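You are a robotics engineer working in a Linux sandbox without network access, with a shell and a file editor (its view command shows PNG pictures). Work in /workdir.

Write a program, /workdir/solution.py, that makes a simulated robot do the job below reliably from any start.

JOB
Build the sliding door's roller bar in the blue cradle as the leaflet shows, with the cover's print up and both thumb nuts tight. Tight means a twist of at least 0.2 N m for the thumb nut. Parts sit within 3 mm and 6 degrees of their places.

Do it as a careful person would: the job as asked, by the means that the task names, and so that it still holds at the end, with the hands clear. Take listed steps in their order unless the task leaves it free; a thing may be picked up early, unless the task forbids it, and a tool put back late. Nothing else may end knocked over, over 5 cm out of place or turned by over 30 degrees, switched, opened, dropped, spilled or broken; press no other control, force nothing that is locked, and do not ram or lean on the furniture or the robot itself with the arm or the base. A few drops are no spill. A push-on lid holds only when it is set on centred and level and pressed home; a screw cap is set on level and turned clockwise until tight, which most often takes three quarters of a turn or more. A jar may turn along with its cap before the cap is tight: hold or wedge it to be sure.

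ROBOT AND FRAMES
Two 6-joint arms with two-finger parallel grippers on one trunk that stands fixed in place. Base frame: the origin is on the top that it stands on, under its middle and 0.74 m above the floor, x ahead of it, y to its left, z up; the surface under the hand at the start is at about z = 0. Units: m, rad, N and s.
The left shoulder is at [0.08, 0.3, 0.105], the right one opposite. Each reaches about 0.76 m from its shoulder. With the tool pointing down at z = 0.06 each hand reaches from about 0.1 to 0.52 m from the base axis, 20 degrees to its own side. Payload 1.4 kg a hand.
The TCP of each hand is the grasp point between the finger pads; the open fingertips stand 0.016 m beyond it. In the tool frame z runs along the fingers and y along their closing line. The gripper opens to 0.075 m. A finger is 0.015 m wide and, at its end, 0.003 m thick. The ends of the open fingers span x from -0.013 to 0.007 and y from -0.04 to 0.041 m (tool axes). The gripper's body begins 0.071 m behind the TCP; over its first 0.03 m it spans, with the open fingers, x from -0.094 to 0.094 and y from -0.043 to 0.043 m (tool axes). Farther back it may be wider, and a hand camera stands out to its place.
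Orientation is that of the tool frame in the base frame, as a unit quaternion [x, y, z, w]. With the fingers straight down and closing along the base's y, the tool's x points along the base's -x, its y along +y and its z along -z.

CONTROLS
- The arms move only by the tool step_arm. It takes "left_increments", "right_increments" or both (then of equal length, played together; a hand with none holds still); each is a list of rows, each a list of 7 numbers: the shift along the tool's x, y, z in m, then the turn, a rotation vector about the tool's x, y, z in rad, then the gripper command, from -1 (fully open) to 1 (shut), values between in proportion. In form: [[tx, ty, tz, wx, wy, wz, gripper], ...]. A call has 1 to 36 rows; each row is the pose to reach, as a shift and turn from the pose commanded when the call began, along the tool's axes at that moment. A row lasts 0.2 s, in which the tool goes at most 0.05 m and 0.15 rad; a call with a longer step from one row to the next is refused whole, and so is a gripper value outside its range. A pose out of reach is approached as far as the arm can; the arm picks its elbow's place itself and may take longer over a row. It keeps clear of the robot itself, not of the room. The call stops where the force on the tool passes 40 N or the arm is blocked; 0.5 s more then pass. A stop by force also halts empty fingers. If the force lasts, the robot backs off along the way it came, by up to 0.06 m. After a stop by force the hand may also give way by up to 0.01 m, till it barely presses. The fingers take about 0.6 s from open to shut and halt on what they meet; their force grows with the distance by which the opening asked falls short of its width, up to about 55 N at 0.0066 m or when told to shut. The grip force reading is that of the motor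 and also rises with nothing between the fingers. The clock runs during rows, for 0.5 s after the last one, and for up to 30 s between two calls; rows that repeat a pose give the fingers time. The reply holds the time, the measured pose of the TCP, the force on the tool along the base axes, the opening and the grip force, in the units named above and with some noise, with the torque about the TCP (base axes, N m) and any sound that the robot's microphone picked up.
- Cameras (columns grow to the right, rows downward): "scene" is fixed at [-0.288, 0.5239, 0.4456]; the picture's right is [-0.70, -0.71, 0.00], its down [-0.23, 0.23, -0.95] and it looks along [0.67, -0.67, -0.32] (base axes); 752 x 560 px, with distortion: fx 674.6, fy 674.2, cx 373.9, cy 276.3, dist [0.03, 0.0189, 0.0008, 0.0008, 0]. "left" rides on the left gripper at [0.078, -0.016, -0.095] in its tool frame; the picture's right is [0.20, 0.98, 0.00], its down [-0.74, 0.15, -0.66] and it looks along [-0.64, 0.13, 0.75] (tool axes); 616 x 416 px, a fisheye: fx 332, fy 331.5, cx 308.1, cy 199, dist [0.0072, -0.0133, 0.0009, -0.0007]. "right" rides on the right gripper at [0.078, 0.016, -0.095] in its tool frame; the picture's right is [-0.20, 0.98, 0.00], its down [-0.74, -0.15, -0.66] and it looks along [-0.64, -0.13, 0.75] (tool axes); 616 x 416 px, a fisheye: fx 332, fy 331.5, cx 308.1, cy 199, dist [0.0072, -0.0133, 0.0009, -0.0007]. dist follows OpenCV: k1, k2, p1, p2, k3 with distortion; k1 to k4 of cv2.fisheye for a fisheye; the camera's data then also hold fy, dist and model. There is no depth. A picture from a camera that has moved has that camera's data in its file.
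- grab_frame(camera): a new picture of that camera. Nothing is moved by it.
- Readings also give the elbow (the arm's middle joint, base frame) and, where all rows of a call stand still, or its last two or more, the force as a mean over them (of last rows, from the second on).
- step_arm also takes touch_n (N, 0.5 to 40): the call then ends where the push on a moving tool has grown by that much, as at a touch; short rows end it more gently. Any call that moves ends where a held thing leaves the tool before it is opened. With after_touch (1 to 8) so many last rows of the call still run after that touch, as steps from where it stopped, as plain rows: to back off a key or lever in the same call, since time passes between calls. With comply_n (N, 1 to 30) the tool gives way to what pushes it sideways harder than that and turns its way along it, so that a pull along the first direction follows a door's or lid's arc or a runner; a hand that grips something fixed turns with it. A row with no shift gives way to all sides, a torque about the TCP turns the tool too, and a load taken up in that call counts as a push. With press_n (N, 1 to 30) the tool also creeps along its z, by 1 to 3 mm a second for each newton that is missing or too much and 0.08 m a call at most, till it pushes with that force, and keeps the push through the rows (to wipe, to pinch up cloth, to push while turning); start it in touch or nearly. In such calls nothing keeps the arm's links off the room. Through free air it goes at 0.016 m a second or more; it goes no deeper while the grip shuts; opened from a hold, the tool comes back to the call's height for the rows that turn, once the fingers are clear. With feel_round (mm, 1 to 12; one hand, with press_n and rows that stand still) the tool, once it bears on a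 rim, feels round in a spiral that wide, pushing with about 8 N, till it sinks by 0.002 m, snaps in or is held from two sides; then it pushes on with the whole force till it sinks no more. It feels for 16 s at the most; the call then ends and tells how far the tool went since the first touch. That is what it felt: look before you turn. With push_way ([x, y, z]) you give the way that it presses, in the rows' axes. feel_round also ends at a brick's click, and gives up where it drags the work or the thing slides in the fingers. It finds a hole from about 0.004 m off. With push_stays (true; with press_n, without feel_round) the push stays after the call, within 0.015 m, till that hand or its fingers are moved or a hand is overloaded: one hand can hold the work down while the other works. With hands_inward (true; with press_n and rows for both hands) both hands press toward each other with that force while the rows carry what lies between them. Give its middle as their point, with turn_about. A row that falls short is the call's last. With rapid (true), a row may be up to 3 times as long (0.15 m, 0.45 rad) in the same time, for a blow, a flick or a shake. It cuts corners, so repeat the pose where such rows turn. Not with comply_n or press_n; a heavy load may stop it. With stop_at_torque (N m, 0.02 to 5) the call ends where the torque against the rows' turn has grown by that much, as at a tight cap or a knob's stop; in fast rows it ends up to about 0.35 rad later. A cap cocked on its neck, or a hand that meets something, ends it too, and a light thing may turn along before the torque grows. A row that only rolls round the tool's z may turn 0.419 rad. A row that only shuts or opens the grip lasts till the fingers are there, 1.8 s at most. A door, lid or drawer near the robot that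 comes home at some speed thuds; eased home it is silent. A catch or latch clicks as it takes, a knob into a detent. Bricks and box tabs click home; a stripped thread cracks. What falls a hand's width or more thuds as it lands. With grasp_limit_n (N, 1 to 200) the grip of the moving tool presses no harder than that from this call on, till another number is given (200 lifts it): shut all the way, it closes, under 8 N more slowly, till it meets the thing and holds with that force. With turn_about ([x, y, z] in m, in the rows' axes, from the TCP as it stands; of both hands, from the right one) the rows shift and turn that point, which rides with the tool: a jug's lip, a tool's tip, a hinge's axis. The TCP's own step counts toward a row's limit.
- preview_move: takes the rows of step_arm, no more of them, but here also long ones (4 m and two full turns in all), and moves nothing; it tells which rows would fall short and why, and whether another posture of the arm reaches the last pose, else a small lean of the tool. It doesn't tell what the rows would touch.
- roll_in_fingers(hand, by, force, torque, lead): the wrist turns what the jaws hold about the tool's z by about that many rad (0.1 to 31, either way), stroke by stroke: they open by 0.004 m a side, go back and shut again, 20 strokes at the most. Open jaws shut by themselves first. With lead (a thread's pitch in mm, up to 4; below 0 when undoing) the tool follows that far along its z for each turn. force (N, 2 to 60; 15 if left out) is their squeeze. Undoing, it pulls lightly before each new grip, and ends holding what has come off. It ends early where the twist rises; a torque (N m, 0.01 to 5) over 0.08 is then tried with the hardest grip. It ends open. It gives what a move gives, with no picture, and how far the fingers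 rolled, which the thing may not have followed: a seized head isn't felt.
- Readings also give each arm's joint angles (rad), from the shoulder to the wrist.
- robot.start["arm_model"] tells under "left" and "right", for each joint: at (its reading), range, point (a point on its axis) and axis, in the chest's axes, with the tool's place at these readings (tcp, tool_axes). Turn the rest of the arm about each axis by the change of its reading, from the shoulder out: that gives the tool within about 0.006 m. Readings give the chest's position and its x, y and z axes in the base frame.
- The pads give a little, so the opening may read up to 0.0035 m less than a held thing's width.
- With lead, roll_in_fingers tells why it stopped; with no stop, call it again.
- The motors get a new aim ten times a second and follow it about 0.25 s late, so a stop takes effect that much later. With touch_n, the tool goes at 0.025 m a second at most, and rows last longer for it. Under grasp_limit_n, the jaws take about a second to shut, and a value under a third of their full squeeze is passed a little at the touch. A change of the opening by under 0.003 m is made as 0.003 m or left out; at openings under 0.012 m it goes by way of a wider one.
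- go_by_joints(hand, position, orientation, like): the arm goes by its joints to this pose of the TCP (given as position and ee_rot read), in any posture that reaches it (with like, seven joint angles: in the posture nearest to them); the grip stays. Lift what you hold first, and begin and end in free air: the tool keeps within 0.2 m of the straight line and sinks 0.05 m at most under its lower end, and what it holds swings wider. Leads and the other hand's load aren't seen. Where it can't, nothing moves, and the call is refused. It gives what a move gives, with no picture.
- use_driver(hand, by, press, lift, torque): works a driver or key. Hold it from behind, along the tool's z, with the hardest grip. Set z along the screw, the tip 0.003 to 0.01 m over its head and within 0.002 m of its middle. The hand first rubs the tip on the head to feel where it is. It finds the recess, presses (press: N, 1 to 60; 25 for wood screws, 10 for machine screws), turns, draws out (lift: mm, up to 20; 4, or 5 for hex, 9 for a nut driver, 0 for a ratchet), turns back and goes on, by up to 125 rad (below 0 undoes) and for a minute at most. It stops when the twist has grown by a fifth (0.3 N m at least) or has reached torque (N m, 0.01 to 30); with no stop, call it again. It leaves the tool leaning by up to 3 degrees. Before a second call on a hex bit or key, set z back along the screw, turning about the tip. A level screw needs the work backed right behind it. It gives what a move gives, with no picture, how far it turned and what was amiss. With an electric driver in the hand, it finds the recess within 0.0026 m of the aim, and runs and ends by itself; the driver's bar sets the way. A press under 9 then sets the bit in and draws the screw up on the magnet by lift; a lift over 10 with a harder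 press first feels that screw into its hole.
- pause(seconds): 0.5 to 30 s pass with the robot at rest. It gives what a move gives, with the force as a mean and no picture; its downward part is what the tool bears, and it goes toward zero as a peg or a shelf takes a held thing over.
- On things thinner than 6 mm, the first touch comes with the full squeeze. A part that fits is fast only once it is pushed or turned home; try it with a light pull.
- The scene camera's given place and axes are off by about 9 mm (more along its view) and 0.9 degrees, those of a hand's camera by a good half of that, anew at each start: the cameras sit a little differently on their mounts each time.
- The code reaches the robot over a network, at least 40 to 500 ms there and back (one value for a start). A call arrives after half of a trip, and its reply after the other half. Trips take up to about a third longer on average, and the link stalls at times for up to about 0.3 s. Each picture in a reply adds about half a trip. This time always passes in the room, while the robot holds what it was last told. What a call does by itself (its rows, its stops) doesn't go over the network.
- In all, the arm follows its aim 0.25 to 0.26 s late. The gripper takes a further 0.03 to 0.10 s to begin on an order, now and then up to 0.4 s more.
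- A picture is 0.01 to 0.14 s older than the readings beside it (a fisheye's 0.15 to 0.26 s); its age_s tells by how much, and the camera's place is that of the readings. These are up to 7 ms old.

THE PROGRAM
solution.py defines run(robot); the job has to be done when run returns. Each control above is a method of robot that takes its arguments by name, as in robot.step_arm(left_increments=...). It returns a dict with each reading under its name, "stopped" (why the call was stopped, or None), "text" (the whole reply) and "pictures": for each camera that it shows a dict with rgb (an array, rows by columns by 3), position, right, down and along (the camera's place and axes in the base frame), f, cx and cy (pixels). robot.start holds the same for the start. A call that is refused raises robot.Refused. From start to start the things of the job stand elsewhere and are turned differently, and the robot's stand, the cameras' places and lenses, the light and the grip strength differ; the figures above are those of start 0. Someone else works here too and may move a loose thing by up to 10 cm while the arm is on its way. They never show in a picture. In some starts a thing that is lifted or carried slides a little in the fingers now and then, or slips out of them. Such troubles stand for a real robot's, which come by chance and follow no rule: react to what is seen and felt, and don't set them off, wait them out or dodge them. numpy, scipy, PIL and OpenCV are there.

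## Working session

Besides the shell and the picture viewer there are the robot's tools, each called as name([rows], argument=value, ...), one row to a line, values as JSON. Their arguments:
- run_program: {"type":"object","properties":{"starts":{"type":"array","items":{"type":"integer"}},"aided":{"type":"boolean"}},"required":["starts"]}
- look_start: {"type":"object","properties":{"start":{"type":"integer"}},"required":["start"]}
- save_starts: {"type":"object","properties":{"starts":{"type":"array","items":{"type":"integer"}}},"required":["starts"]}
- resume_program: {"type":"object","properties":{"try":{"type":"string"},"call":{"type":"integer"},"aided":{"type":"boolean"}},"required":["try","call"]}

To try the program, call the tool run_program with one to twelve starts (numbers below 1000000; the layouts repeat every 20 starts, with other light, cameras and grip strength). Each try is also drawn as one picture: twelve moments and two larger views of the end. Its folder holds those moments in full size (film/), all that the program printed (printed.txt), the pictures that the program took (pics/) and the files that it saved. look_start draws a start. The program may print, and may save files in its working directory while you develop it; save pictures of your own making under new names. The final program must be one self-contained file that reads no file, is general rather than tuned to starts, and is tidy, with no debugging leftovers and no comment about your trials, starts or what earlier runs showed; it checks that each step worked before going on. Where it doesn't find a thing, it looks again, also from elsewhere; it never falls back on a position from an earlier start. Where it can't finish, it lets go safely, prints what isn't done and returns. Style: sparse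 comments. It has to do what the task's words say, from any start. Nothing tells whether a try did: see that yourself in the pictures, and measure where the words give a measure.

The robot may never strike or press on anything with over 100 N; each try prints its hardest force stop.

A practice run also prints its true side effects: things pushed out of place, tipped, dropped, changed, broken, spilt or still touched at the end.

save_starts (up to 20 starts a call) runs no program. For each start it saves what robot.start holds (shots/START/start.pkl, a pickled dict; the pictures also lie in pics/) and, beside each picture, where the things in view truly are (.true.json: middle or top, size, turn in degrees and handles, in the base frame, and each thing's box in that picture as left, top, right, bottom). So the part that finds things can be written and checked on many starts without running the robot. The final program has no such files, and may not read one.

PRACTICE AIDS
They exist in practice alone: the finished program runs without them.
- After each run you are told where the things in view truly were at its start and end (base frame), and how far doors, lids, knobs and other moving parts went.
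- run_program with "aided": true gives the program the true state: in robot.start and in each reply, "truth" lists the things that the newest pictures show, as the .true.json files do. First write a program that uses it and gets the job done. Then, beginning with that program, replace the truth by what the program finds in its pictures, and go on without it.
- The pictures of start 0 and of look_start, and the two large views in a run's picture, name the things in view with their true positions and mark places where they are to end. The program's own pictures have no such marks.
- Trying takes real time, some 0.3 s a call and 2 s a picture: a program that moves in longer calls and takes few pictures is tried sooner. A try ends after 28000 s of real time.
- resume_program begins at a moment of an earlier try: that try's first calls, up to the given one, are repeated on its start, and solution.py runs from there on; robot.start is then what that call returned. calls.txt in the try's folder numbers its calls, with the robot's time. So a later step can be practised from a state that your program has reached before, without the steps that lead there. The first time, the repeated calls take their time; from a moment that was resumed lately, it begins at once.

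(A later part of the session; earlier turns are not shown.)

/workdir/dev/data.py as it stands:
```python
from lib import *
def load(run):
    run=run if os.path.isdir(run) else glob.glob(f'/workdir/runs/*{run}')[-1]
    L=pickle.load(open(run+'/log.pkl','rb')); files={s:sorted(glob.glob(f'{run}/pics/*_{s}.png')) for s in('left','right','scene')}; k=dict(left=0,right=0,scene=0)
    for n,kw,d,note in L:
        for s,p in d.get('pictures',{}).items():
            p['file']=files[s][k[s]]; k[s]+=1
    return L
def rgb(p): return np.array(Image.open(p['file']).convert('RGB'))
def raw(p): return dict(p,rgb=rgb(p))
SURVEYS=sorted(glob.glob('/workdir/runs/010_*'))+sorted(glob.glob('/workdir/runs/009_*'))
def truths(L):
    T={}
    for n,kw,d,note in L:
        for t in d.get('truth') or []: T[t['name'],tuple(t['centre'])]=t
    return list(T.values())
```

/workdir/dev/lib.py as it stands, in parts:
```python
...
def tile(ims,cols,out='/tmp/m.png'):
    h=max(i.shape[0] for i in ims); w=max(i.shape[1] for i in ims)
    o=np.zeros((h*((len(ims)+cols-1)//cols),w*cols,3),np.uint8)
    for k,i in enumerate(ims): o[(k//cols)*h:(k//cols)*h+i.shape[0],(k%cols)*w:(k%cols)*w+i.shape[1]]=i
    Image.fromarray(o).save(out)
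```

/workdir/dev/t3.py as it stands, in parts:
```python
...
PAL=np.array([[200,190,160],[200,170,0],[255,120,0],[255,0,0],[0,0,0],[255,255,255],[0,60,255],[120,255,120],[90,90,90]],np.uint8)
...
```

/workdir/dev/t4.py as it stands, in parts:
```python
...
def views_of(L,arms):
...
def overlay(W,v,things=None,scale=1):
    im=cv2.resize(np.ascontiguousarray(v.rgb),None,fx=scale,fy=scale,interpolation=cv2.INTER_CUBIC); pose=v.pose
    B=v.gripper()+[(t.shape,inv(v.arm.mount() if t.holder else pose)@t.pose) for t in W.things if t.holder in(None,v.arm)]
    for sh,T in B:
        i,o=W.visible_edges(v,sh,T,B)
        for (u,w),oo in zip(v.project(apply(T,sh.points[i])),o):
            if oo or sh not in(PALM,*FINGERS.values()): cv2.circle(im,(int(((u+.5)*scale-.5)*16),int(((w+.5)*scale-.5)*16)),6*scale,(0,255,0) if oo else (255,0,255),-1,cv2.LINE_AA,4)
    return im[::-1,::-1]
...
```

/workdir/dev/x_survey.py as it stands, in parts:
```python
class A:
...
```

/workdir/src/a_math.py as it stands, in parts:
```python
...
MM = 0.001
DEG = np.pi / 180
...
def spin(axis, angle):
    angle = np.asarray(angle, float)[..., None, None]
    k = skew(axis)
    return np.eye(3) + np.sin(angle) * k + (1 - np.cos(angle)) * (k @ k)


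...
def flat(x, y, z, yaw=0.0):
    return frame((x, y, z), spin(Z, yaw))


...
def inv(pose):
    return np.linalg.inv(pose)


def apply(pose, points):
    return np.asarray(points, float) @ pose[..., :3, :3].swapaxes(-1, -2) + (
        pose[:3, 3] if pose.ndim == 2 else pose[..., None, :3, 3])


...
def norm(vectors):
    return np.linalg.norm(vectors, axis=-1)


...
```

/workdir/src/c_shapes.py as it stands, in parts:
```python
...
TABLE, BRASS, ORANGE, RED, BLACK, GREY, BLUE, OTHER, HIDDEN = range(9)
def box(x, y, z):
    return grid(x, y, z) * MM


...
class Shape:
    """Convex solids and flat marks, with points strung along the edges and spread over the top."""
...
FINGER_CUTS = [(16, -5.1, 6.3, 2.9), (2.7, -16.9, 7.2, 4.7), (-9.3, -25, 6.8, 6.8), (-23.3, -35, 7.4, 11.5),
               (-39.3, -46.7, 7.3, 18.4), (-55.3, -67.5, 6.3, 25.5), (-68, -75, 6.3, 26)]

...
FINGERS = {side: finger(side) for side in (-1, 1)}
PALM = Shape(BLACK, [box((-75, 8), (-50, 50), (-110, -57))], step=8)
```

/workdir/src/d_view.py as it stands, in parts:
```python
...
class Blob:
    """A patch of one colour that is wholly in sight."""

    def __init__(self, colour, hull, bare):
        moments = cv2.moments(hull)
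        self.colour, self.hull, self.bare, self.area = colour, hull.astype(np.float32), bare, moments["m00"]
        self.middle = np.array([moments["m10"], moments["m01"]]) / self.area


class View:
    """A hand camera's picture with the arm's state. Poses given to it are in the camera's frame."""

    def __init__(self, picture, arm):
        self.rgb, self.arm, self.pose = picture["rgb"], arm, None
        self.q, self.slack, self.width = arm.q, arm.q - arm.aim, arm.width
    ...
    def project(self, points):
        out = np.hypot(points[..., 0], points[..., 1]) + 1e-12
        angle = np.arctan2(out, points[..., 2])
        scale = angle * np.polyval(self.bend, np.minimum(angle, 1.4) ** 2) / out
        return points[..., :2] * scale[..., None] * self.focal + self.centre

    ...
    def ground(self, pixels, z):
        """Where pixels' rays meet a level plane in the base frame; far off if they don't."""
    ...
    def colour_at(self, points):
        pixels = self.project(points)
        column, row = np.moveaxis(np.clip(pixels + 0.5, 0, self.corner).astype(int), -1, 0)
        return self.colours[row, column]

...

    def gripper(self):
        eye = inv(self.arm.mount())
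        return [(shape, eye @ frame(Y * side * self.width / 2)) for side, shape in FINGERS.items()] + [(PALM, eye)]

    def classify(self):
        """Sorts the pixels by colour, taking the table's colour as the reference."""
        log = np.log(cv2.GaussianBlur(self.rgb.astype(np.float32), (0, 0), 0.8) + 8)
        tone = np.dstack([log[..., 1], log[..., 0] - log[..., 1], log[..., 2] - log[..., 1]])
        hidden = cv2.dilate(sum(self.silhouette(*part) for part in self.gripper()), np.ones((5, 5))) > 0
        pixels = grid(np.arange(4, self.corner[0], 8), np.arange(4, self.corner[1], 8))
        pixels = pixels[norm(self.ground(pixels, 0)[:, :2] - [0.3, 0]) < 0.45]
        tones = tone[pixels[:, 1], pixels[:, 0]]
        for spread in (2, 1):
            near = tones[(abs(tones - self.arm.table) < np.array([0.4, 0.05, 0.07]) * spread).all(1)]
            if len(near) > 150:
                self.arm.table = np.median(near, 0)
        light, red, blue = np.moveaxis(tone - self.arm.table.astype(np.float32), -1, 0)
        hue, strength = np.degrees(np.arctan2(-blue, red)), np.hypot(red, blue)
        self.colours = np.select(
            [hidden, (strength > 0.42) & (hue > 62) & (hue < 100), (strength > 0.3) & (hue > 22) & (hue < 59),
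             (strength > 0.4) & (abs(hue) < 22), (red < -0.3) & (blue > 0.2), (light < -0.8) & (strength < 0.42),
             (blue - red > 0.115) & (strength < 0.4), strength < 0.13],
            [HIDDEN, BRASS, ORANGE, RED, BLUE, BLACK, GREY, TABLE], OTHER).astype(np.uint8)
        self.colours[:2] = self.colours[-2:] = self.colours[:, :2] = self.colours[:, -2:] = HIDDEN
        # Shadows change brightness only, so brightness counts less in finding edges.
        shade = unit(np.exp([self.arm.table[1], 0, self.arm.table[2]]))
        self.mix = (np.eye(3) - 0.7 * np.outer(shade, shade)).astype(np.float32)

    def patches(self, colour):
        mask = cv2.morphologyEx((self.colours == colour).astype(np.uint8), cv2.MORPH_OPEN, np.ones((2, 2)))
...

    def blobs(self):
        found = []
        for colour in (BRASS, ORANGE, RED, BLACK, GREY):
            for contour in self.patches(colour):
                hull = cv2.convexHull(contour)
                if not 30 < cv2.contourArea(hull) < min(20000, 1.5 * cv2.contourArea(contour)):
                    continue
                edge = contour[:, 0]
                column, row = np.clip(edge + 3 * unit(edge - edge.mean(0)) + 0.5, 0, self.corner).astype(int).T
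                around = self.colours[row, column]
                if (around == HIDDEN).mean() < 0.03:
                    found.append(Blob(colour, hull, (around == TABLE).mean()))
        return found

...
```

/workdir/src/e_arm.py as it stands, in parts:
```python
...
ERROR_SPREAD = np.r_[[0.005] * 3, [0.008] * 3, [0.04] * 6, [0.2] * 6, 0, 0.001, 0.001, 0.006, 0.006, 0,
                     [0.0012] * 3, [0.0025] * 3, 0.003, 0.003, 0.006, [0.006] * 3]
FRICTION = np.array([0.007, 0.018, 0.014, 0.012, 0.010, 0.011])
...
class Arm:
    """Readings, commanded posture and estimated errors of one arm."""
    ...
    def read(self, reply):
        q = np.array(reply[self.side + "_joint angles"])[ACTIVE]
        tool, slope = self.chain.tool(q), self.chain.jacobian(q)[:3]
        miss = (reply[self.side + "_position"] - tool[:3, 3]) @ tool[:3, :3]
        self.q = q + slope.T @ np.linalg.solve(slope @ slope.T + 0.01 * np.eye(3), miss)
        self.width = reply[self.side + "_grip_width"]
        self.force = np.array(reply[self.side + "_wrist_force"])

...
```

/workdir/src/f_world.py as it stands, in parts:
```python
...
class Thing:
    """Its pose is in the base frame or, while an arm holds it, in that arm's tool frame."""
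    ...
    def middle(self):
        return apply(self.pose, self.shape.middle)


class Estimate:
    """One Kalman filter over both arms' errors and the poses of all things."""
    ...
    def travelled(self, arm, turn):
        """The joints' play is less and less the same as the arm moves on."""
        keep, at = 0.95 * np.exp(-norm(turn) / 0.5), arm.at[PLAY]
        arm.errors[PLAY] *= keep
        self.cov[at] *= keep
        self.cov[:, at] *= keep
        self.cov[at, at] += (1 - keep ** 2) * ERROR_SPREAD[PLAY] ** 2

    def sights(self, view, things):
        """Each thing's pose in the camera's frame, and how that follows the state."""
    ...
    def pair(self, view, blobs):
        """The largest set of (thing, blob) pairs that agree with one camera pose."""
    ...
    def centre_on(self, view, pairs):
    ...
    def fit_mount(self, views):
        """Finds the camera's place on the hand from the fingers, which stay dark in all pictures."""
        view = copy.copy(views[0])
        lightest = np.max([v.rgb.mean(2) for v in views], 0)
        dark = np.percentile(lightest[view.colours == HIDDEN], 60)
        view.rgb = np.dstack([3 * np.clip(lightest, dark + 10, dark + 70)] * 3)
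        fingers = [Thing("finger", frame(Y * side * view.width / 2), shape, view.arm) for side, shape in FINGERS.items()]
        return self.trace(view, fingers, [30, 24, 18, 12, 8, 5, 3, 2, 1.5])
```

View /workdir/start0/pics/000_scene.png

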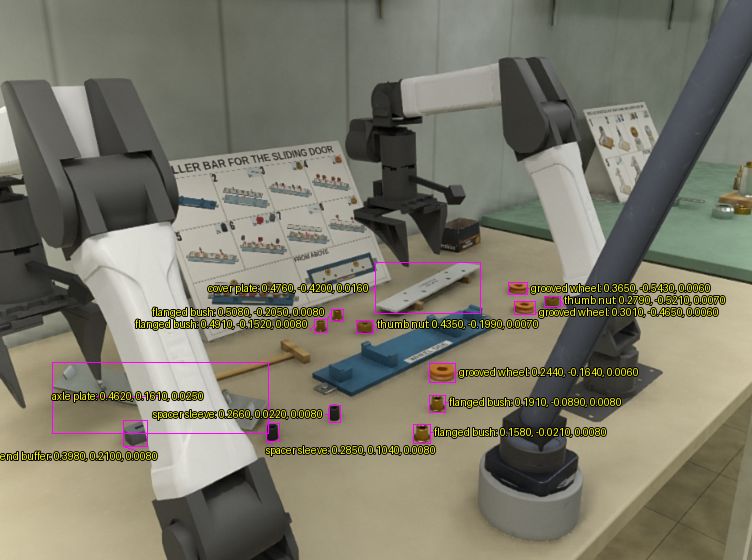

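```bash
cd /workdir; cat dev/fing3.py; cat dev/t3.py; cd dev; time python3 t4.py
```

```text
from shp import *
np.set_printoptions(precision=2,suppress=True,linewidth=200)
V,_=pickle.load(open('/tmp/fing.pkl','rb'))
def tool(e,s): return frame(e[s+'_position'],Rotation.from_quat(e[s+'_ee_rot']).as_matrix())
M={'left':[],'right':[]}
for k in range(20):
    st=pickle.load(open(f'../shots/{k}/start.pkl','rb'))
    for s in['left','right']:
        p=Pic(st['pictures'][s]); V.append(dict(pic=p,T=inv(p.pose)@tool(st,s),w=st[s+'_grip_width'],g=f'z{s}{k}')); M[s].append(offset(inv(V[-1]['T'])))
for s in M: print(s,np.mean(M[s],0)*1e3,np.std(M[s],0)*1e3)
ZS=[16,4,-8,-22,-38,-54]; NS=len(ZS)
D=dict(y0=0)
for i,(a,b,t) in enumerate([(-1,6,2.5),(-10,7,4),(-18,7,5.5),(-28,8,9),(-43,8,17),(-62,8,23)]): D|={f'a{i}':a,f'b{i}':b,f't{i}':t,f'z{i}':ZS[i]}
def sect(d,i):
    z,a,b,t=[d[k+str(i)] for k in 'zabt']; y=d['y0']
    return np.array([[a,y,z],[b,y,z],[b,t,z],[a,t,z]])*MM
def both(d,w): return [np.vstack([sect(d,i),sect(d,i+1)])*[1,sg,1]+[0,sg*w/2,0] for sg in(1,-1) for i in range(NS-1)]
def grad(pic,Xc,n):
    r0=(pic.project(Xc)*n).sum(1)
    return r0,np.stack([((pic.project(Xc+e*1e-6)*n).sum(1)-r0)/1e-6 for e in np.eye(3)],1)
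G=sorted({v['g'] for v in V}); T0={v['g']:v['T'].copy() for v in V}; TG=dict(T0); D0=dict(D); keys=list(D)
def keep(sh):
    k=(abs(sh.V[sh.a,2]-sh.V[sh.b,2])>1e-3)|(sh.P[:,2]>sh.P[:,2].max()-1e-4)
    for a in'a b t n1 n2 soft part P T'.split(): setattr(sh,a,getattr(sh,a)[k])
    sh.soft[:]=True
    return sh
for v in V:
    p=v['pic']; g=p.rgb.mean(2,keepdims=True); lo=np.percentile(g[230:330],25); p.rgb=np.clip(g,lo+15,lo+80).repeat(3,2)
for it,reach in enumerate([24]*6+[12]*5+[6]*5+[3]*5+[2]*4):
    n=6*len(G)+len(keys); H=np.zeros((n,n)); g=np.zeros(n); R=[]; C={}
    for v in V:
        w=round(v['w'],4)
        if w not in C:
            sh=keep(Shape(both(D,w),step=1.5*MM)); C[w]=sh,np.stack([sh.points(np.vstack(both({**D,a:D[a]+.01},w))-sh.V)/.01 for a in keys],2)
        sh,dP=C[w]; T=TG[v['g']]; p=v['pic']
        i,nn,d,w,obs=match(p,sh,T,reach if v['g'][0]!='s' else max(2,reach/2))
        Xc=apply(T,sh.P[i]); r,Gr=grad(p,Xc,nn); r=r-d; w=w/(1+(r/(reach*.3))**2)*(.3 if v['g'][0]=='z' else 1); Go=Gr@T[:3,:3]
        Jm=np.c_[Go,np.cross(sh.P[i],Go),np.einsum('ni,nij->nj',Go,dP[i])]; k=G.index(v['g'])*6
        ix=np.r_[k:k+6,6*len(G):n]; H[np.ix_(ix,ix)]+=Jm.T@(Jm*w[:,None]); g[ix]+=Jm.T@(w*r); R.append(np.median(abs(r)))
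    for k,a in enumerate(G):
        ix=np.arange(k*6,k*6+6); T=T0[a]; Ad=np.zeros((6,6)); Ad[:3,:3]=Ad[3:,3:]=T[:3,:3]; Ad[:3,3:]=np.cross(T[:3,3],T[:3,:3].T).T
        W=np.diag(1/np.array([.004]*3+[.04]*3)**2) if a[0]=='s' else Ad.T@np.diag(1/np.array([.002,.002,.005,.006,.006,.006])**2)@Ad
        H[np.ix_(ix,ix)]+=W; g[ix]+=W@offset(inv(T0[a])@TG[a])
    for j,a in enumerate(keys):
        w=1e4 if a[0]=='z' and (a!='z0' or it<12) or it<4 or a=='y0' and it<12 else .1; k=6*len(G)+j; H[k,k]+=w; g[k]+=w*(D[a]-D0[a])
    x=-np.linalg.solve(H,g)
    for k,a in enumerate(G): TG[a]=TG[a]@nudge(x[k*6:k*6+6])
    for j,a in enumerate(keys): D[a]+=x[6*len(G)+j]
print(np.array(R)); print(D['y0'])
for i in range(NS): print([round(float(D[k+str(i)]),1) for k in 'zabt'])
u=np.r_[[1e3]*3,[1/DEG]*3]
for a in['left','right']:
    print(a,offset(T0[a]@inv(TG[a]))*u); E=np.array([offset(T0[b]@inv(TG[b]))*u for b in G if b.startswith('z'+a)]); print(E.mean(0),E.std(0),abs(E).max(0))
def draw(idx,crop,scale=2):
    ims=[]
    for i in idx:
        v=V[i]; sh=keep(Shape(both(D,v['w']),step=2*MM)); T=TG[v['g']]; k,rim=sh.seen(inv(T)[:3,3]); p=v['pic']
        q=Pic(p.raw); q.raw=dict(p.raw); q.raw['rgb']=(255*(p.raw['rgb']/255.)**.55).astype(np.uint8)
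        ims.append(show(q,[p.project(apply(T,sh.P[k[rim]]))],out=None,scale=scale,crop=crop))
    return ims
tile(draw([0,1,5],(150,30,450,230))+draw([12,18,21],(170,120,440,280),2.2),3)
from data import *
class FA:
    def __init__(s,st,side):
        s.side=side; s.table=np.array([5.05,.05,-.18]); p=st['pictures'][side]; s.width=.075; s.q=s.aim=np.zeros(6)
        s.m=inv(frame(st[side+'_position'],Rotation.from_quat(st[side+'_ee_rot']).as_matrix()))@cam(p)
    def mount(s): return s.m
def cam(p): return frame(p['position'],np.array([p['right'],p['down'],p['along']]).T)
PAL=np.array([[200,190,160],[200,170,0],[255,120,0],[255,0,0],[0,0,0],[255,255,255],[0,60,255],[120,255,120],[90,90,90]],np.uint8)
if __name__=='__main__':
  ims=[]
  for run,s,k in[('start29','left',8),('start30','left',9),('start27','right',6),('start26','right',7),('start23','right',8),('start35','left',10)]:
    L=load(run); p=[d['pictures'][s] for n,kw,d,note in L if s in d.get('pictures',{})][k]
    v=View(raw(p),FA(L[0][2],s)); v.pose=cam(p); t=time.time(); v.classify(); B=v.blobs(); print(time.time()-t,v.arm.table)
    im=PAL[v.colours]
    for b in B:
        if b.bare>.5: cv2.polylines(im,[b.hull.astype(np.int32)],True,(255,0,255))
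    ims+=[im[::-1,::-1]]
  tile(ims,3)
start22 l [0.59 0.73] [-3.72  0.46  8.62  0.43 -0.06  0.24] [0.66 0.18 0.21 0.11 0.27 0.13] 0.07
start22 r [0.9 0.7] [-0.86  0.29  0.82 -0.18 -0.1   0.04] [0.49 0.19 0.17 0.1  0.2  0.09] 0.06
start23 l [0.47 0.46] [ 1.53 -2.04  5.05  0.06 -0.07  0.07] [0.61 0.23 0.14 0.13 0.24 0.14] 0.06
start23 r [0.88 0.7 ] [ 0.89  2.08  5.01  0.18 -0.18  0.16] [0.49 0.17 0.16 0.1  0.2  0.09] 0.06
start25 l [0.85 0.87] [ 2.59 -2.14 -4.47 -0.02  0.18 -0.37] [0.52 0.21 0.14 0.11 0.2  0.09] 0.06
start25 r [0.44 0.63] [-2.3  -4.39 -5.61  0.07 -0.23 -0.16] [0.74 0.27 0.22 0.15 0.26 0.17] 0.06
start26 l [0.19 0.06] [0. 0. 0. 0. 0. 0.] [3.   3.   6.   0.34 0.34 0.34] 0.06
start26 r [0.41 0.54] [ 2.45 -2.13 -4.8   0.18  0.08  0.05] [0.73 0.26 0.25 0.13 0.27 0.16] 0.06
start27 l [0.72 0.8 ] [ 1.94 -2.63 -0.72 -0.38  0.04 -0.27] [0.66 0.19 0.18 0.11 0.25 0.12] 0.06
start27 r [0.8  0.65] [ 2.58  2.95 -3.05 -0.04  0.16  0.28] [0.71 0.23 0.34 0.13 0.27 0.13] 0.06
start28 l [0.69 0.88] [ 1.61 -1.08  1.8   0.19  0.15  0.1 ] [0.5  0.18 0.17 0.1  0.2  0.09] 0.06
start28 r [0.82 0.02] [-4.17  3.48 -0.85 -0.15 -0.12  0.02] [0.83 0.68 1.02 0.27 0.29 0.15] 0.06
start29 l [0.66 0.88] [-2.36 -1.05 -6.26 -0.53 -0.09 -0.3 ] [0.66 0.25 0.21 0.13 0.25 0.12] 0.05
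start29 r [0.9  0.68] [ 3.61  2.7   2.83 -0.2   0.13  0.26] [0.52 0.17 0.17 0.1  0.21 0.09] 0.06
start30 l [0.52 0.13] [-2.02 -4.6  -6.09 -0.16  0.05  0.08] [0.93 0.59 1.02 0.26 0.3  0.23] 0.06
start30 r [0.69 0.7 ] [-0.19 -4.83 -3.79  0.07 -0.12 -0.06] [0.59 0.26 0.2  0.14 0.22 0.12] 0.06
start33 l [0.26 0.09] [0. 0. 0. 0. 0. 0.] [3.   3.   6.   0.34 0.34 0.34] 0.06
start33 r [0.03 0.16] [0. 0. 0. 0. 0. 0.] [3.   3.   6.   0.34 0.34 0.34] 0.06
start35 l [0.69 0.31] [ 4.23 -2.79  2.95  0.52 -0.1  -0.24] [0.74 0.52 0.44 0.22 0.3  0.2 ] 0.06
start35 r [0.88 0.66] [ 3.29  2.91 -1.88  0.44  0.36 -0.05] [0.58 0.21 0.19 0.11 0.23 0.1 ] 0.06
start37 l [0.49 0.38] [ 3.23 -1.9  -2.58  0.02  0.14 -0.09] [0.88 0.62 0.57 0.26 0.31 0.27] 0.06
start37 r [0.27 0.78] [ 2.04 -1.19 -7.2   0.02  0.13  0.42] [0.8  0.56 0.51 0.24 0.3  0.19] 0.06
start39 l [0.7  0.88] [ 2.25  1.73  6.48 -0.27  0.06 -0.33] [0.58 0.17 0.17 0.1  0.24 0.11] 0.06
start39 r [0.53 0.6 ] [-0.43 -0.06  7.14  0.25  0.16  0.29] [0.69 0.21 0.2  0.12 0.28 0.14] 0.06
_start0 l [0.35 0.68] [-7.97 -2.36  4.79 -0.02 -0.33 -0.77] [0.94 0.67 1.55 0.25 0.31 0.2 ] 0.06
_start0 r [0.88 0.77] [-3.53 -1.73 -0.28 -0.05 -0.32  0.08] [0.5  0.17 0.16 0.09 0.2  0.09] 0.06
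_start1 l [0.7  0.89] [ 0.92  1.24 -5.54 -0.07  0.03 -0.31] [0.56 0.2  0.16 0.1  0.21 0.1 ] 0.06
_start1 r [0.79 0.67] [-2.04 -0.06  3.84  0.18 -0.09 -0.03] [0.68 0.21 0.2  0.12 0.27 0.14] 0.06
start12 l [0.66 0.88] [-2.3  -0.64  0.18  0.08 -0.05  0.09] [0.52 0.18 0.18 0.1  0.21 0.09] 0.06
start12 r [0.88 0.7 ] [-4.73  4.26  1.97 -0.35  0.31  0.18] [0.59 0.21 0.18 0.11 0.24 0.11] 0.06
_start4 l [0.68 0.85] [-1.56  0.46 -6.35 -0.03  0.04  0.02] [0.68 0.22 0.33 0.12 0.25 0.13] 0.06
_start4 r [0.14 0.32] [0. 0. 0. 0. 0. 0.] [3.   3.   6.   0.34 0.34 0.34] 0.06
real	0m7.201s
user	0m7.361s
sys	0m0.120s
```

```bash
cd /workdir/dev; cat > t5.py <<'E'
from t4 import *
ims=[]
for run,side in [('start26','left'),('start33','right'),('start30','left'),('009_start4','right')]:
    L=load(run); arms=[Arm(L[0][2],s) for s in('left','right')]; W=Estimate(arms); V=[v for v in views_of(L,arms) if v.heading>0 and v.arm.side==side]
    for v in V: v.classify()
    v=copy.copy(V[0]); lightest=np.max([v.rgb.mean(2) for v in V],0); print(np.percentile(lightest[v.colours==HIDDEN],[20,40,60,80]))
    v.rgb=np.dstack([lightest]*3).astype(np.uint8); ims.append(overlay(W,v))
tile(ims,2)
E
python3 t5.py
```

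```text
[ 49.    55.33 152.   168.  ]
[ 47.    60.    93.67 158.67]
[ 51.67  57.33 131.   190.67]
[ 46.67  54.   105.33 153.  ]
```

View /tmp/m.png

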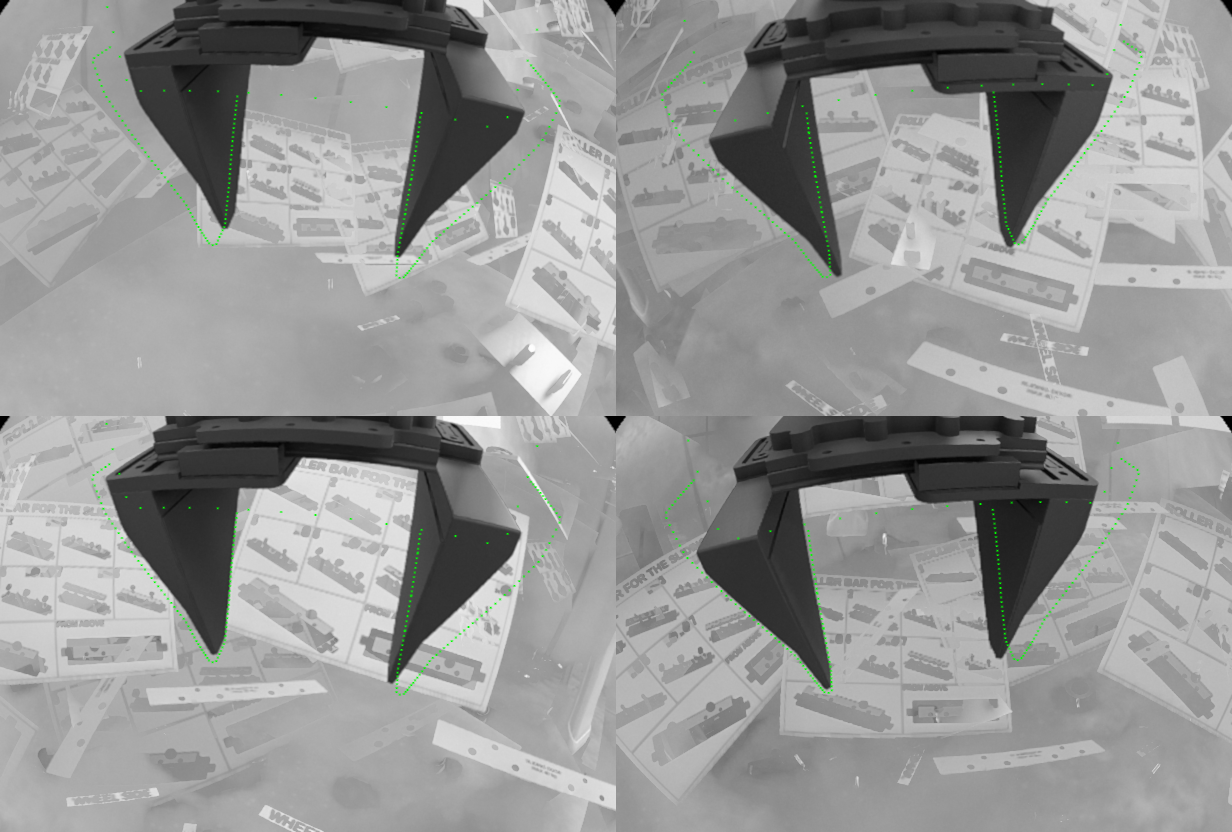

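```bash
cd /workdir; python3 - <<'E'
import re
p='src/c_shapes.py'; s=open(p).read()
s=s.replace("(-55.3, -67.5, 6.3, 25.5), (-68, -75, 6.3, 26)]","(-55.3, -67.5, 6.3, 25.5)]")
s=s.replace("PALM = Shape(BLACK, [box((-75, 8), (-50, 50), (-110, -57))], step=8)","PALM = Shape(BLACK, [box((-72, 8), (-64, 64), (-110, -54))], step=8)")
open(p,'w').write(s)
p='src/f_world.py'; s=open(p).read()
s=s.replace("HIDDEN], 60)","HIDDEN], 15)").replace("dark + 10, dark + 70","dark + 20, dark + 80").replace("[30, 24, 18, 12, 8, 5, 3, 2, 1.5]","[30, 30, 24, 18, 12, 8, 5, 3, 2, 1.5]")
open(p,'w').write(s)
E
cd dev; python3 t4.py
```

```text
start22 l [0.86 0.94] [-2.84  0.05  9.28  0.51 -0.4   0.36] [0.51 0.19 0.27 0.11 0.22 0.09] 0.06
start22 r [0.99 0.88] [-0.72  0.23  0.95 -0.17 -0.17  0.03] [0.5  0.23 0.29 0.11 0.2  0.09] 0.06
start23 l [0.79 0.99] [ 0.6  -5.26 10.33  0.3   0.35 -0.11] [0.49 0.2  0.25 0.12 0.21 0.09] 0.07
start23 r [0.99 0.92] [ 0.84  2.04  5.18  0.2  -0.16  0.16] [0.49 0.2  0.27 0.11 0.2  0.09] 0.06
start25 l [0.85 0.99] [ 2.59 -2.04 -4.35  0.12  0.22 -0.26] [0.55 0.29 0.32 0.14 0.22 0.1 ] 0.06
start25 r [0.99 0.88] [-3.16 -3.96 -6.93  0.25 -0.02 -0.4 ] [0.54 0.24 0.31 0.12 0.21 0.1 ] 0.06
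start26 l [0.82 0.99] [  1.8   -5.5  -11.89   0.55   0.17   0.22] [0.59 0.27 0.35 0.14 0.21 0.11] 0.06
start26 r [0.99 0.85] [ 2.48 -1.4  -6.88  0.27  0.1   0.07] [0.53 0.25 0.32 0.12 0.2  0.1 ] 0.06
start27 l [0.82 0.97] [ 1.85 -2.76  1.08  0.25  0.11 -0.24] [0.53 0.23 0.3  0.13 0.21 0.1 ] 0.07
start27 r [0.99 0.9 ] [ 2.17  2.59 -2.28  0.03  0.29  0.22] [0.56 0.24 0.32 0.13 0.22 0.09] 0.07
start28 l [0.85 0.99] [ 1.57 -1.15  1.96  0.21  0.17  0.11] [0.51 0.21 0.28 0.12 0.21 0.09] 0.06
start28 r [0.99 0.92] [-7.09  2.42 11.51 -0.07 -0.13 -0.06] [0.48 0.2  0.26 0.1  0.21 0.09] 0.06
start29 l [0.78 0.97] [-2.19 -1.1  -5.97 -0.39 -0.13 -0.2 ] [0.61 0.28 0.37 0.14 0.24 0.11] 0.05
start29 r [0.99 0.85] [ 3.66  2.78  2.79 -0.16  0.11  0.23] [0.51 0.19 0.29 0.11 0.21 0.09] 0.07
start30 l [0.81 0.99] [-2.53 -3.33 -8.23 -0.01  0.25  0.44] [0.55 0.27 0.33 0.13 0.21 0.1 ] 0.06
start30 r [0.96 0.86] [-0.84 -4.77 -4.17  0.14  0.07 -0.33] [0.59 0.27 0.32 0.14 0.23 0.11] 0.06
start33 l [0.85 1.  ] [ 2.28 -3.73  1.43  0.25  0.2   0.18] [0.49 0.21 0.28 0.11 0.2  0.09] 0.06
start33 r [0.99 0.9 ] [ -0.31   2.09 -15.67  -0.07   0.33   0.16] [0.57 0.26 0.35 0.12 0.22 0.1 ] 0.06
start35 l [0.92 0.99] [ 7.91 -3.31 -5.32  0.33 -0.27 -0.78] [0.52 0.23 0.3  0.12 0.2  0.09] 0.06
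start35 r [0.99 0.83] [ 3.25  2.9  -1.71  0.54  0.35 -0.13] [0.57 0.23 0.32 0.12 0.23 0.1 ] 0.06
start37 l [0.92 0.99] [ 3.63 -8.56  0.3   0.09  0.47  0.23] [0.52 0.21 0.29 0.13 0.2  0.1 ] 0.06
start37 r [0.99 0.85] [ 1.99  0.24 -9.22  0.36 -0.01 -0.16] [0.6  0.25 0.34 0.14 0.22 0.1 ] 0.06
start39 l [0.92 1.  ] [ 2.5   1.52  6.96 -0.22 -0.04 -0.29] [0.5  0.18 0.26 0.1  0.21 0.08] 0.06
start39 r [0.97 0.86] [-0.34 -0.52  8.34  0.43  0.15  0.39] [0.47 0.18 0.26 0.1  0.2  0.09] 0.06
_start0 l [0.77 0.97] [-8.41 -4.04  6.57  0.28 -0.1  -0.51] [0.48 0.2  0.29 0.11 0.2  0.09] 0.06
_start0 r [0.99 0.89] [-3.88 -1.65 -0.22  0.04 -0.2  -0.01] [0.48 0.2  0.28 0.1  0.19 0.09] 0.06
_start1 l [0.86 0.99] [ 0.92  1.45 -5.72  0.02  0.04 -0.27] [0.51 0.2  0.3  0.1  0.2  0.09] 0.06
_start1 r [0.99 0.9 ] [-2.38 -0.37  4.53  0.25  0.04 -0.05] [0.5  0.2  0.28 0.11 0.21 0.09] 0.06
start12 l [0.82 0.99] [-2.36 -0.63  0.32  0.14 -0.01  0.1 ] [0.51 0.21 0.3  0.11 0.2  0.09] 0.07
start12 r [0.99 0.9 ] [-4.59  4.04  2.5  -0.26  0.24  0.19] [0.55 0.23 0.29 0.12 0.23 0.1 ] 0.07
_start4 l [0.88 0.99] [-1.68  0.23 -5.12  0.23  0.11  0.  ] [0.54 0.24 0.32 0.12 0.21 0.09] 0.06
_start4 r [0.99 0.93] [ -4.44   0.17 -14.    -0.07  -0.09   0.51] [0.55 0.27 0.33 0.12 0.2  0.09] 0.07
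```

```bash
cd /workdir; sed -i 's/0.003, 0.003, 0.006, \[0.006\] \* 3\]/0.0035, 0.0035, 0.007, [0.006] * 3]/' src/e_arm.py
cat > src/g_scene.py <<'E'


LOOSE = np.array([0.05, 0.05, 0.1 * MM, 0.002, 0.002, 0.3])


class Scene(Estimate):
    """Finds things in pictures and keeps the estimate up to date."""

    def __init__(self, arms):
        super().__init__(arms)
        self.last = {}

    def identify(self, view, blob):
        best = 0.0, None, None
        for kind in KINDS_OF[blob.colour]:
            shape = SHAPES[kind]
            for yaw in np.arange(0, 360 / shape.turns, 12) * DEG if shape.turns else [0]:
                pose = flat(*view.ground(blob.middle, shape.middle[2]) - spin(Z, yaw) @ shape.middle, yaw)
                fit = blob.overlap(view.outline(shape, inv(view.pose) @ pose))
                if fit > best[0]:
                    best = fit, kind, pose
        return best

    def absorb(self, view, fine=True):
        self.travelled(view.arm, view.q - self.last.get(view.arm, view.q))
        self.last[view.arm] = view.q
        pairs = self.pair(view, view.blobs)
        self.centre_on(view, pairs)
        for blob in view.blobs:
            if blob.bare > 0.4 and all(blob is not taken for _, taken in pairs):
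                fit, kind, pose = self.identify(view, blob)
                if fit > 0.72 and norm(pose[:3, 3] - view.pose[:3, 3]) < 0.5:
                    thing = self.add(Thing(kind, pose), LOOSE)
                    self.centre_on(view, [(thing, blob)])
                    pairs.append((thing, blob))
        for thing, _ in pairs:
            thing.sightings += 1
        return pairs
E
python3 - <<'E'
p='/workdir/src/d_view.py'; s=open(p).read()
s=s.replace('''        self.middle = np.array([moments["m10"], moments["m01"]]) / self.area
''','''        self.middle = np.array([moments["m10"], moments["m01"]]) / self.area

    def overlap(self, other):
        """Likeness in shape and size, from 0 to 1."""
        moved = (other.hull + self.middle - other.middle).astype(np.float32)
        common = cv2.intersectConvexConvex(self.hull, moved)[0]
        return common / (self.area + other.area - common)
''')
s=s.replace("def __init__(self, colour, hull, bare):","def __init__(self, colour, hull, bare=1.0):")
s=s.replace('''    def gripper(self):''','''    def outline(self, shape, pose):
        pixels = self.project(apply(pose, np.vstack(shape.solids)))
        return Blob(shape.colour, cv2.convexHull(pixels.astype(np.float32)))

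    def gripper(self):''')
s=s.replace("    def blobs(self):","    def find_blobs(self):")
s=s.replace("""np.outer(shade, shade)).astype(np.float32)
""","""np.outer(shade, shade)).astype(np.float32)
        self.blobs = self.find_blobs()
""")
open(p,'w').write(s)
E
cat > dev/t6.py <<'E'
from t4 import *
KIND={'flanged bush':'bush','grooved wheel':'wheel','thumb nut':'nut','spacer sleeve':'spacer','end buffer':'buffer','cover plate':'cover','axle plate':'plate'}
def kind_of(n): return KIND.get(n,'guide' if 'guide' in n else n)
def compare(W,T):
    out=[]; left=list(W.things); E=[]
    for t in T:
        k=kind_of(t['name']); c=[x for x in left if x.kind==k]
        x=min(c,key=lambda x:norm(x.middle()-t['centre']),default=None)
        if x is None or norm(x.middle()-t['centre'])>.04: out.append('-'+k) if k in SMALL else 0; continue
        left.remove(x); E.append((x.middle()-t['centre'])[:2])
    E=np.array(E)*1e3
    return ' '.join(out+['+%s(%d)'%(x.kind,x.sightings) for x in left if x.kind!='cradle'])+' | err mean %s sd %s'%(E.mean(0),E.std(0))
def boot(run,inward=False):
    L=load(run); arms=[Arm(L[0][2],s) for s in('left','right')]; W=Scene(arms); V=[v for v in views_of(L,arms) if v.heading>0 or not inward]
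    for v in V: v.classify()
    for a in arms: W.fit_mount([v for v in V if v.arm is a])
    for v in V: v.classify()
    return L,W,V
if __name__=='__main__':
  for run in SURVEYS:
    L,W,V=boot(run); t=time.time(); todo=list(V); n=[]
    while todo:
        v=max(todo,key=lambda v:(len(W.pair(v,v.blobs)),sum(b.bare>.5 for b in v.blobs))); todo.remove(v); n.append(len(W.absorb(v)))
    print(run[-7:],round(time.time()-t,1),compare(W,truths(L)))
E
cd dev; python3 t6.py
```

```text
start22 1.6 -bush +buffer(1) +buffer(1) | err mean [-5.92  1.02] sd [5.1  2.41]
start23 1.5 -bush -bush -wheel -nut +bush(8) | err mean [ 9.77 -0.94] sd [1.57 2.29]
start25 1.5 -wheel -wheel -nut +bush(7) +bush(7) | err mean [-1.76  4.1 ] sd [4.46 2.56]
start26 1.4 -bush -bush -bush -spacer -nut -buffer +bush(5) | err mean [-2.89 -1.08] sd [2.25 1.96]
start27 1.5 -wheel -wheel -buffer -buffer -nut -nut +bush(8) +bush(5) +spacer(1) | err mean [-3.52 -7.15] sd [7.25 5.13]
start28 1.5 -bush -nut +bush(6) | err mean [7.5  4.24] sd [7.09 3.7 ]
start29 0.7 -bush -bush -spacer -buffer -spacer -nut -nut -wheel | err mean [-0.61  0.25] sd [7.68 3.31]
start30 1.6 -bush -buffer -nut +bush(7) | err mean [7.1  2.72] sd [2.22 1.33]
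start33 1.6 -buffer -nut +bush(4) | err mean [-16.84  -5.88] sd [3.11 1.6 ]
start35 1.5 -bush | err mean [-9.27 -0.52] sd [3.16 1.98]
start37 1.4 -bush -bush -bush -spacer -buffer -buffer -nut +bush(9) +bush(10) | err mean [ 8.38 -2.08] sd [2.28 1.62]
start39 1.7 -wheel -wheel -nut +bush(6) +bush(6) +spacer(1) | err mean [5.2  1.12] sd [1.48 1.43]
_start0 1.5 -bush -nut -nut -wheel +bush(5) +bush(4) | err mean [-8.15 -1.23] sd [5.07 2.41]
_start1 1.5 -bush -bush -spacer -buffer +nut(6) | err mean [-16.2    3.37] sd [4.79 4.5 ]
start12 1.6 -bush -nut +bush(6) +bush(7) | err mean [-6.86 -0.44] sd [3.34 1.99]
_start4 1.6 -wheel -guide -nut +bush(5) | err mean [8.67 2.14] sd [4.65 3.31]
```

```bash
cd /workdir/dev; cat > t7.py <<'E'
from t6 import *
from t3 import PAL
def crops(run,kinds,n=8):
    L,W,V=boot(run); todo=list(V)
    while todo:
        v=max(todo,key=lambda v:(len(W.pair(v,v.blobs)),sum(b.bare>.5 for b in v.blobs))); todo.remove(v); W.absorb(v)
    T=truths(L); ims=[]
    for t in T:
        k=kind_of(t['name'])
        if k not in kinds: continue
        C=[]
        for v in V:
            list(W.sights(v,[])); c=apply(inv(v.pose),t['centre']); p=v.project(c)
            if (p>30).all() and (p<v.corner-30).all() and v.colour_at(c)!=HIDDEN: C.append((norm(c),p,v))
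        for d,p,v in sorted(C,key=lambda c:c[0])[:2]:
            x,y=p.astype(int); a=v.rgb[y-30:y+30,x-30:x+30]; b=PAL[v.colours[y-30:y+30,x-30:x+30]]
            ims.append(cv2.resize(np.vstack([a[::-1,::-1],b[::-1,::-1]]),None,fx=1.6,fy=1.6,interpolation=cv2.INTER_NEAREST))
    return ims
if __name__=='__main__':
    tile(crops('start26',['bush','nut','buffer','spacer'])+crops('start37',['bush','nut','buffer','spacer'])+crops('start27',['wheel','buffer','nut']),14)
E
python3 t7.py
```

```text
(no output)
```

View /tmp/m.png

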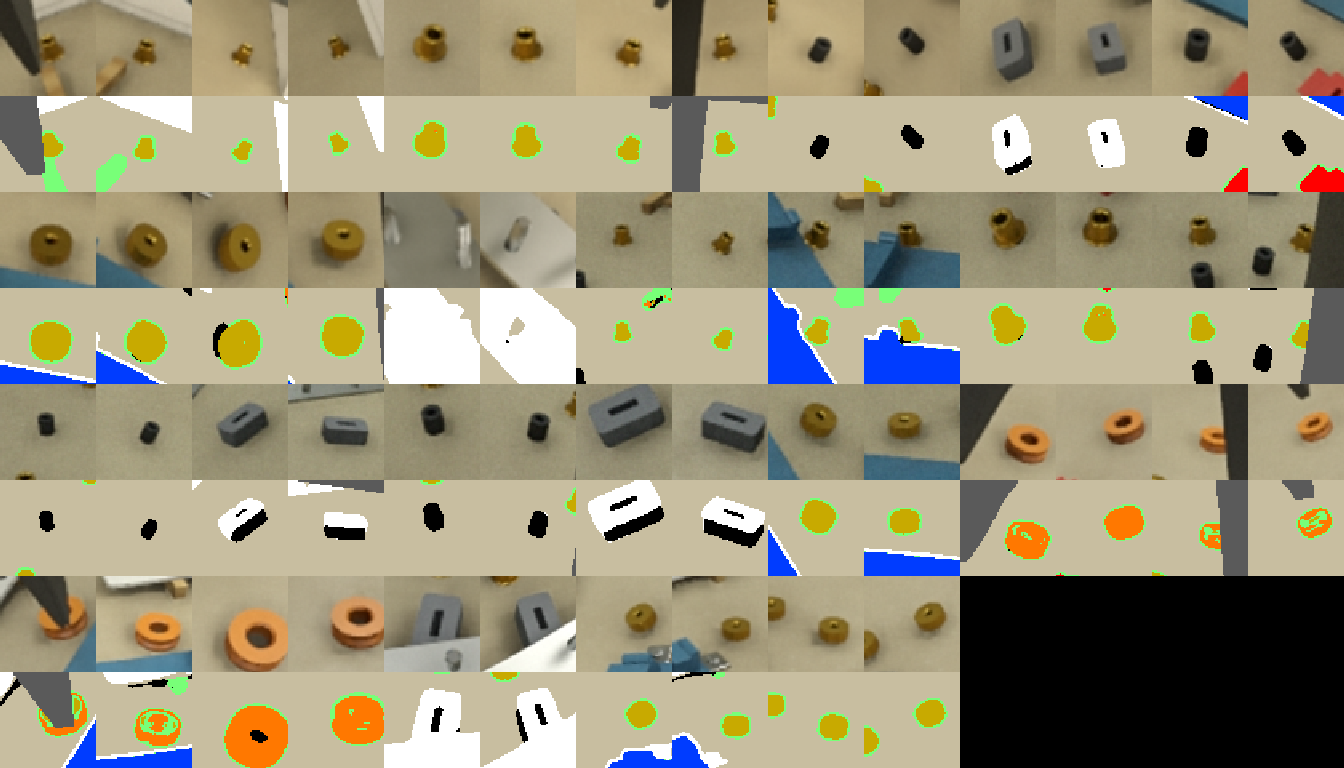

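```bash
cd /workdir/dev; cat > t8.py <<'E'
from t6 import *
S={}
for run in SURVEYS:
    L,W,V=boot(run); todo=list(V); T=truths(L)
    while todo:
        v=max(todo,key=lambda v:(len(W.pair(v,v.blobs)),sum(b.bare>.5 for b in v.blobs))); todo.remove(v); P=W.absorb(v)
        log=np.log(cv2.GaussianBlur(v.rgb.astype(np.float32),(0,0),.8)+8); tone=np.dstack([log[...,1],log[...,0]-log[...,1],log[...,2]-log[...,1]])-v.arm.table
        for t in T:
            k=kind_of(t['name'])
            if k not in SMALL or 'guide' not in k and 0: continue
            c=apply(inv(v.pose),t['centre']); p=v.project(c)
            B=[b for b in v.blobs if norm(b.middle-p)<.02*330/norm(c) and b.bare>.5 and (b.colour==SHAPES[k].colour)]
            if len(B)!=1: continue
            m=np.zeros(v.rgb.shape[:2],np.uint8); cv2.fillPoly(m,[B[0].hull.astype(np.int32)],1); m=cv2.erode(m,np.ones((3,3)))>0
            if m.sum()>30: S.setdefault(k,[]).append((run[-2:],v.arm.side,tone[m],W.identify(v,B[0])[:2],norm(c)))
pickle.dump(S,open('/tmp/S.pkl','wb'))
for k,l in S.items():
    f=lambda t:np.c_[t[:,0],np.degrees(np.arctan2(-t[:,2],t[:,1])),np.hypot(t[:,1],t[:,2]),t[:,2]-t[:,1],t[:,1],t[:,2]]
    M=np.array([np.median(f(x[2]),0) for x in l]); A=np.vstack([f(x[2])[::max(1,len(x[2])//40)] for x in l])
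    print(k,len(l),'ident',np.mean([x[3][1]==k for x in l]).round(2),'fit',np.percentile([x[3][0] for x in l],[2,10,50,90]))
    for j,n in enumerate(['light','hue','strength','b-r','r','b']): print('   ',n,'median',np.percentile(M[:,j],[0,2,50,98,100]),'pix',np.percentile(A[:,j],[1,5,50,95,99]))
E
python3 t8.py
```

```text
bush 300 ident 1.0 fit [0.46 0.55 0.72 0.91]
    light median [-1.14 -0.92 -0.67 -0.42 -0.04] pix [-1.85 -1.26 -0.67 -0.26  0.02]
    hue median [70.27 74.59 76.48 77.99 79.21] pix [66.55 72.34 76.47 78.71 80.19]
    strength median [0.69 0.81 1.01 1.12 1.24] pix [0.51 0.62 1.   1.39 1.53]
    b-r median [-1.49 -1.36 -1.23 -0.99 -0.87] pix [-1.82 -1.66 -1.21 -0.75 -0.62]
    r median [0.15 0.18 0.25 0.28 0.29] pix [0.11 0.14 0.24 0.32 0.37]
    b median [-1.21 -1.09 -0.97 -0.79 -0.65] pix [-1.49 -1.35 -0.96 -0.6  -0.49]
buffer 135 ident 1.0 fit [0.45 0.56 0.74 0.91]
    light median [-0.49 -0.47 -0.28 -0.09  0.18] pix [-1.3  -0.81 -0.31 -0.1  -0.02]
    hue median [-114.76 -114.32 -111.87 -109.26 -106.86] pix [-119.44 -116.09 -111.79 -108.05 -105.73]
    strength median [0.15 0.19 0.22 0.24 0.24] pix [0.14 0.16 0.22 0.24 0.25]
    b-r median [0.21 0.25 0.28 0.31 0.31] pix [0.18 0.21 0.28 0.31 0.33]
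    r median [-0.1  -0.09 -0.08 -0.07 -0.06] pix [-0.11 -0.1  -0.08 -0.06 -0.05]
    b median [0.14 0.18 0.2  0.22 0.22] pix [0.13 0.15 0.2  0.22 0.23]
spacer 151 ident 1.0 fit [0.53 0.6  0.72 0.84]
    light median [-1.76 -1.67 -1.4  -1.12 -0.99] pix [-2.32 -1.8  -1.38 -0.98 -0.84]
    hue median [-127.57 -124.6  -114.67  -99.8   -91.12] pix [-169.94 -144.58 -114.83  114.29  168.48]
    strength median [0.05 0.06 0.1  0.16 0.18] pix [0.01 0.02 0.1  0.18 0.2 ]
    b-r median [0.01 0.03 0.13 0.2  0.23] pix [-0.09 -0.03  0.13  0.24  0.27]
    r median [-0.07 -0.07 -0.04 -0.02 -0.01] pix [-0.11 -0.09 -0.04  0.    0.02]
    b median [0.   0.02 0.08 0.14 0.16] pix [-0.08 -0.03  0.08  0.16  0.18]
nut 145 ident 0.35 fit [0.63 0.69 0.76 0.8 ]
    light median [-0.82 -0.72 -0.48  0.15  0.3 ] pix [-1.03 -0.84 -0.54  0.02  0.28]
    hue median [70.27 72.82 77.89 80.36 81.42] pix [69.8  73.32 77.48 80.42 81.48]
    strength median [0.53 0.64 0.85 1.   1.02] pix [0.51 0.61 0.86 1.15 1.25]
    b-r median [-1.22 -1.18 -1.01 -0.74 -0.63] pix [-1.48 -1.38 -1.02 -0.73 -0.61]
    r median [0.09 0.11 0.18 0.24 0.28] pix [0.1  0.12 0.18 0.26 0.31]
    b median [-1.   -0.98 -0.83 -0.63 -0.53] pix [-1.22 -1.12 -0.84 -0.59 -0.5 ]
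wheel 252 ident 1.0 fit [0.61 0.73 0.92 0.97]
    light median [-0.71 -0.63 -0.36 -0.01  0.1 ] pix [-1.41 -1.08 -0.38 -0.02  0.08]
    hue median [37.51 39.51 54.39 58.4  59.65] pix [28.89 36.99 53.13 59.84 61.53]
    strength median [0.32 0.38 0.63 0.75 0.85] pix [0.26 0.37 0.63 0.95 1.16]
    b-r median [-1.18 -1.04 -0.88 -0.54 -0.46] pix [-1.59 -1.31 -0.88 -0.52 -0.35]
    r median [0.26 0.27 0.37 0.41 0.5 ] pix [0.2  0.28 0.37 0.53 0.61]
    b median [-0.7  -0.63 -0.51 -0.24 -0.2 ] pix [-1.   -0.79 -0.5  -0.23 -0.14]
guide 81 ident 1.0 fit [0.64 0.78 0.87 0.93]
    light median [-1.16 -1.16 -0.91 -0.6  -0.57] pix [-1.7  -1.45 -0.92 -0.52 -0.31]
    hue median [-7.96 -6.6  -1.39  1.44  3.3 ] pix [-9.34 -6.33 -1.4   5.24  8.55]
    strength median [0.65 0.67 0.88 0.96 0.96] pix [0.36 0.62 0.89 1.02 1.21]
    b-r median [-0.95 -0.94 -0.86 -0.59 -0.56] pix [-1.24 -1.05 -0.87 -0.57 -0.36]
    r median [0.64 0.66 0.88 0.96 0.96] pix [0.36 0.62 0.88 1.02 1.21]
    b median [-0.05 -0.02  0.02  0.08  0.11] pix [-0.13 -0.08  0.02  0.08  0.11]
```

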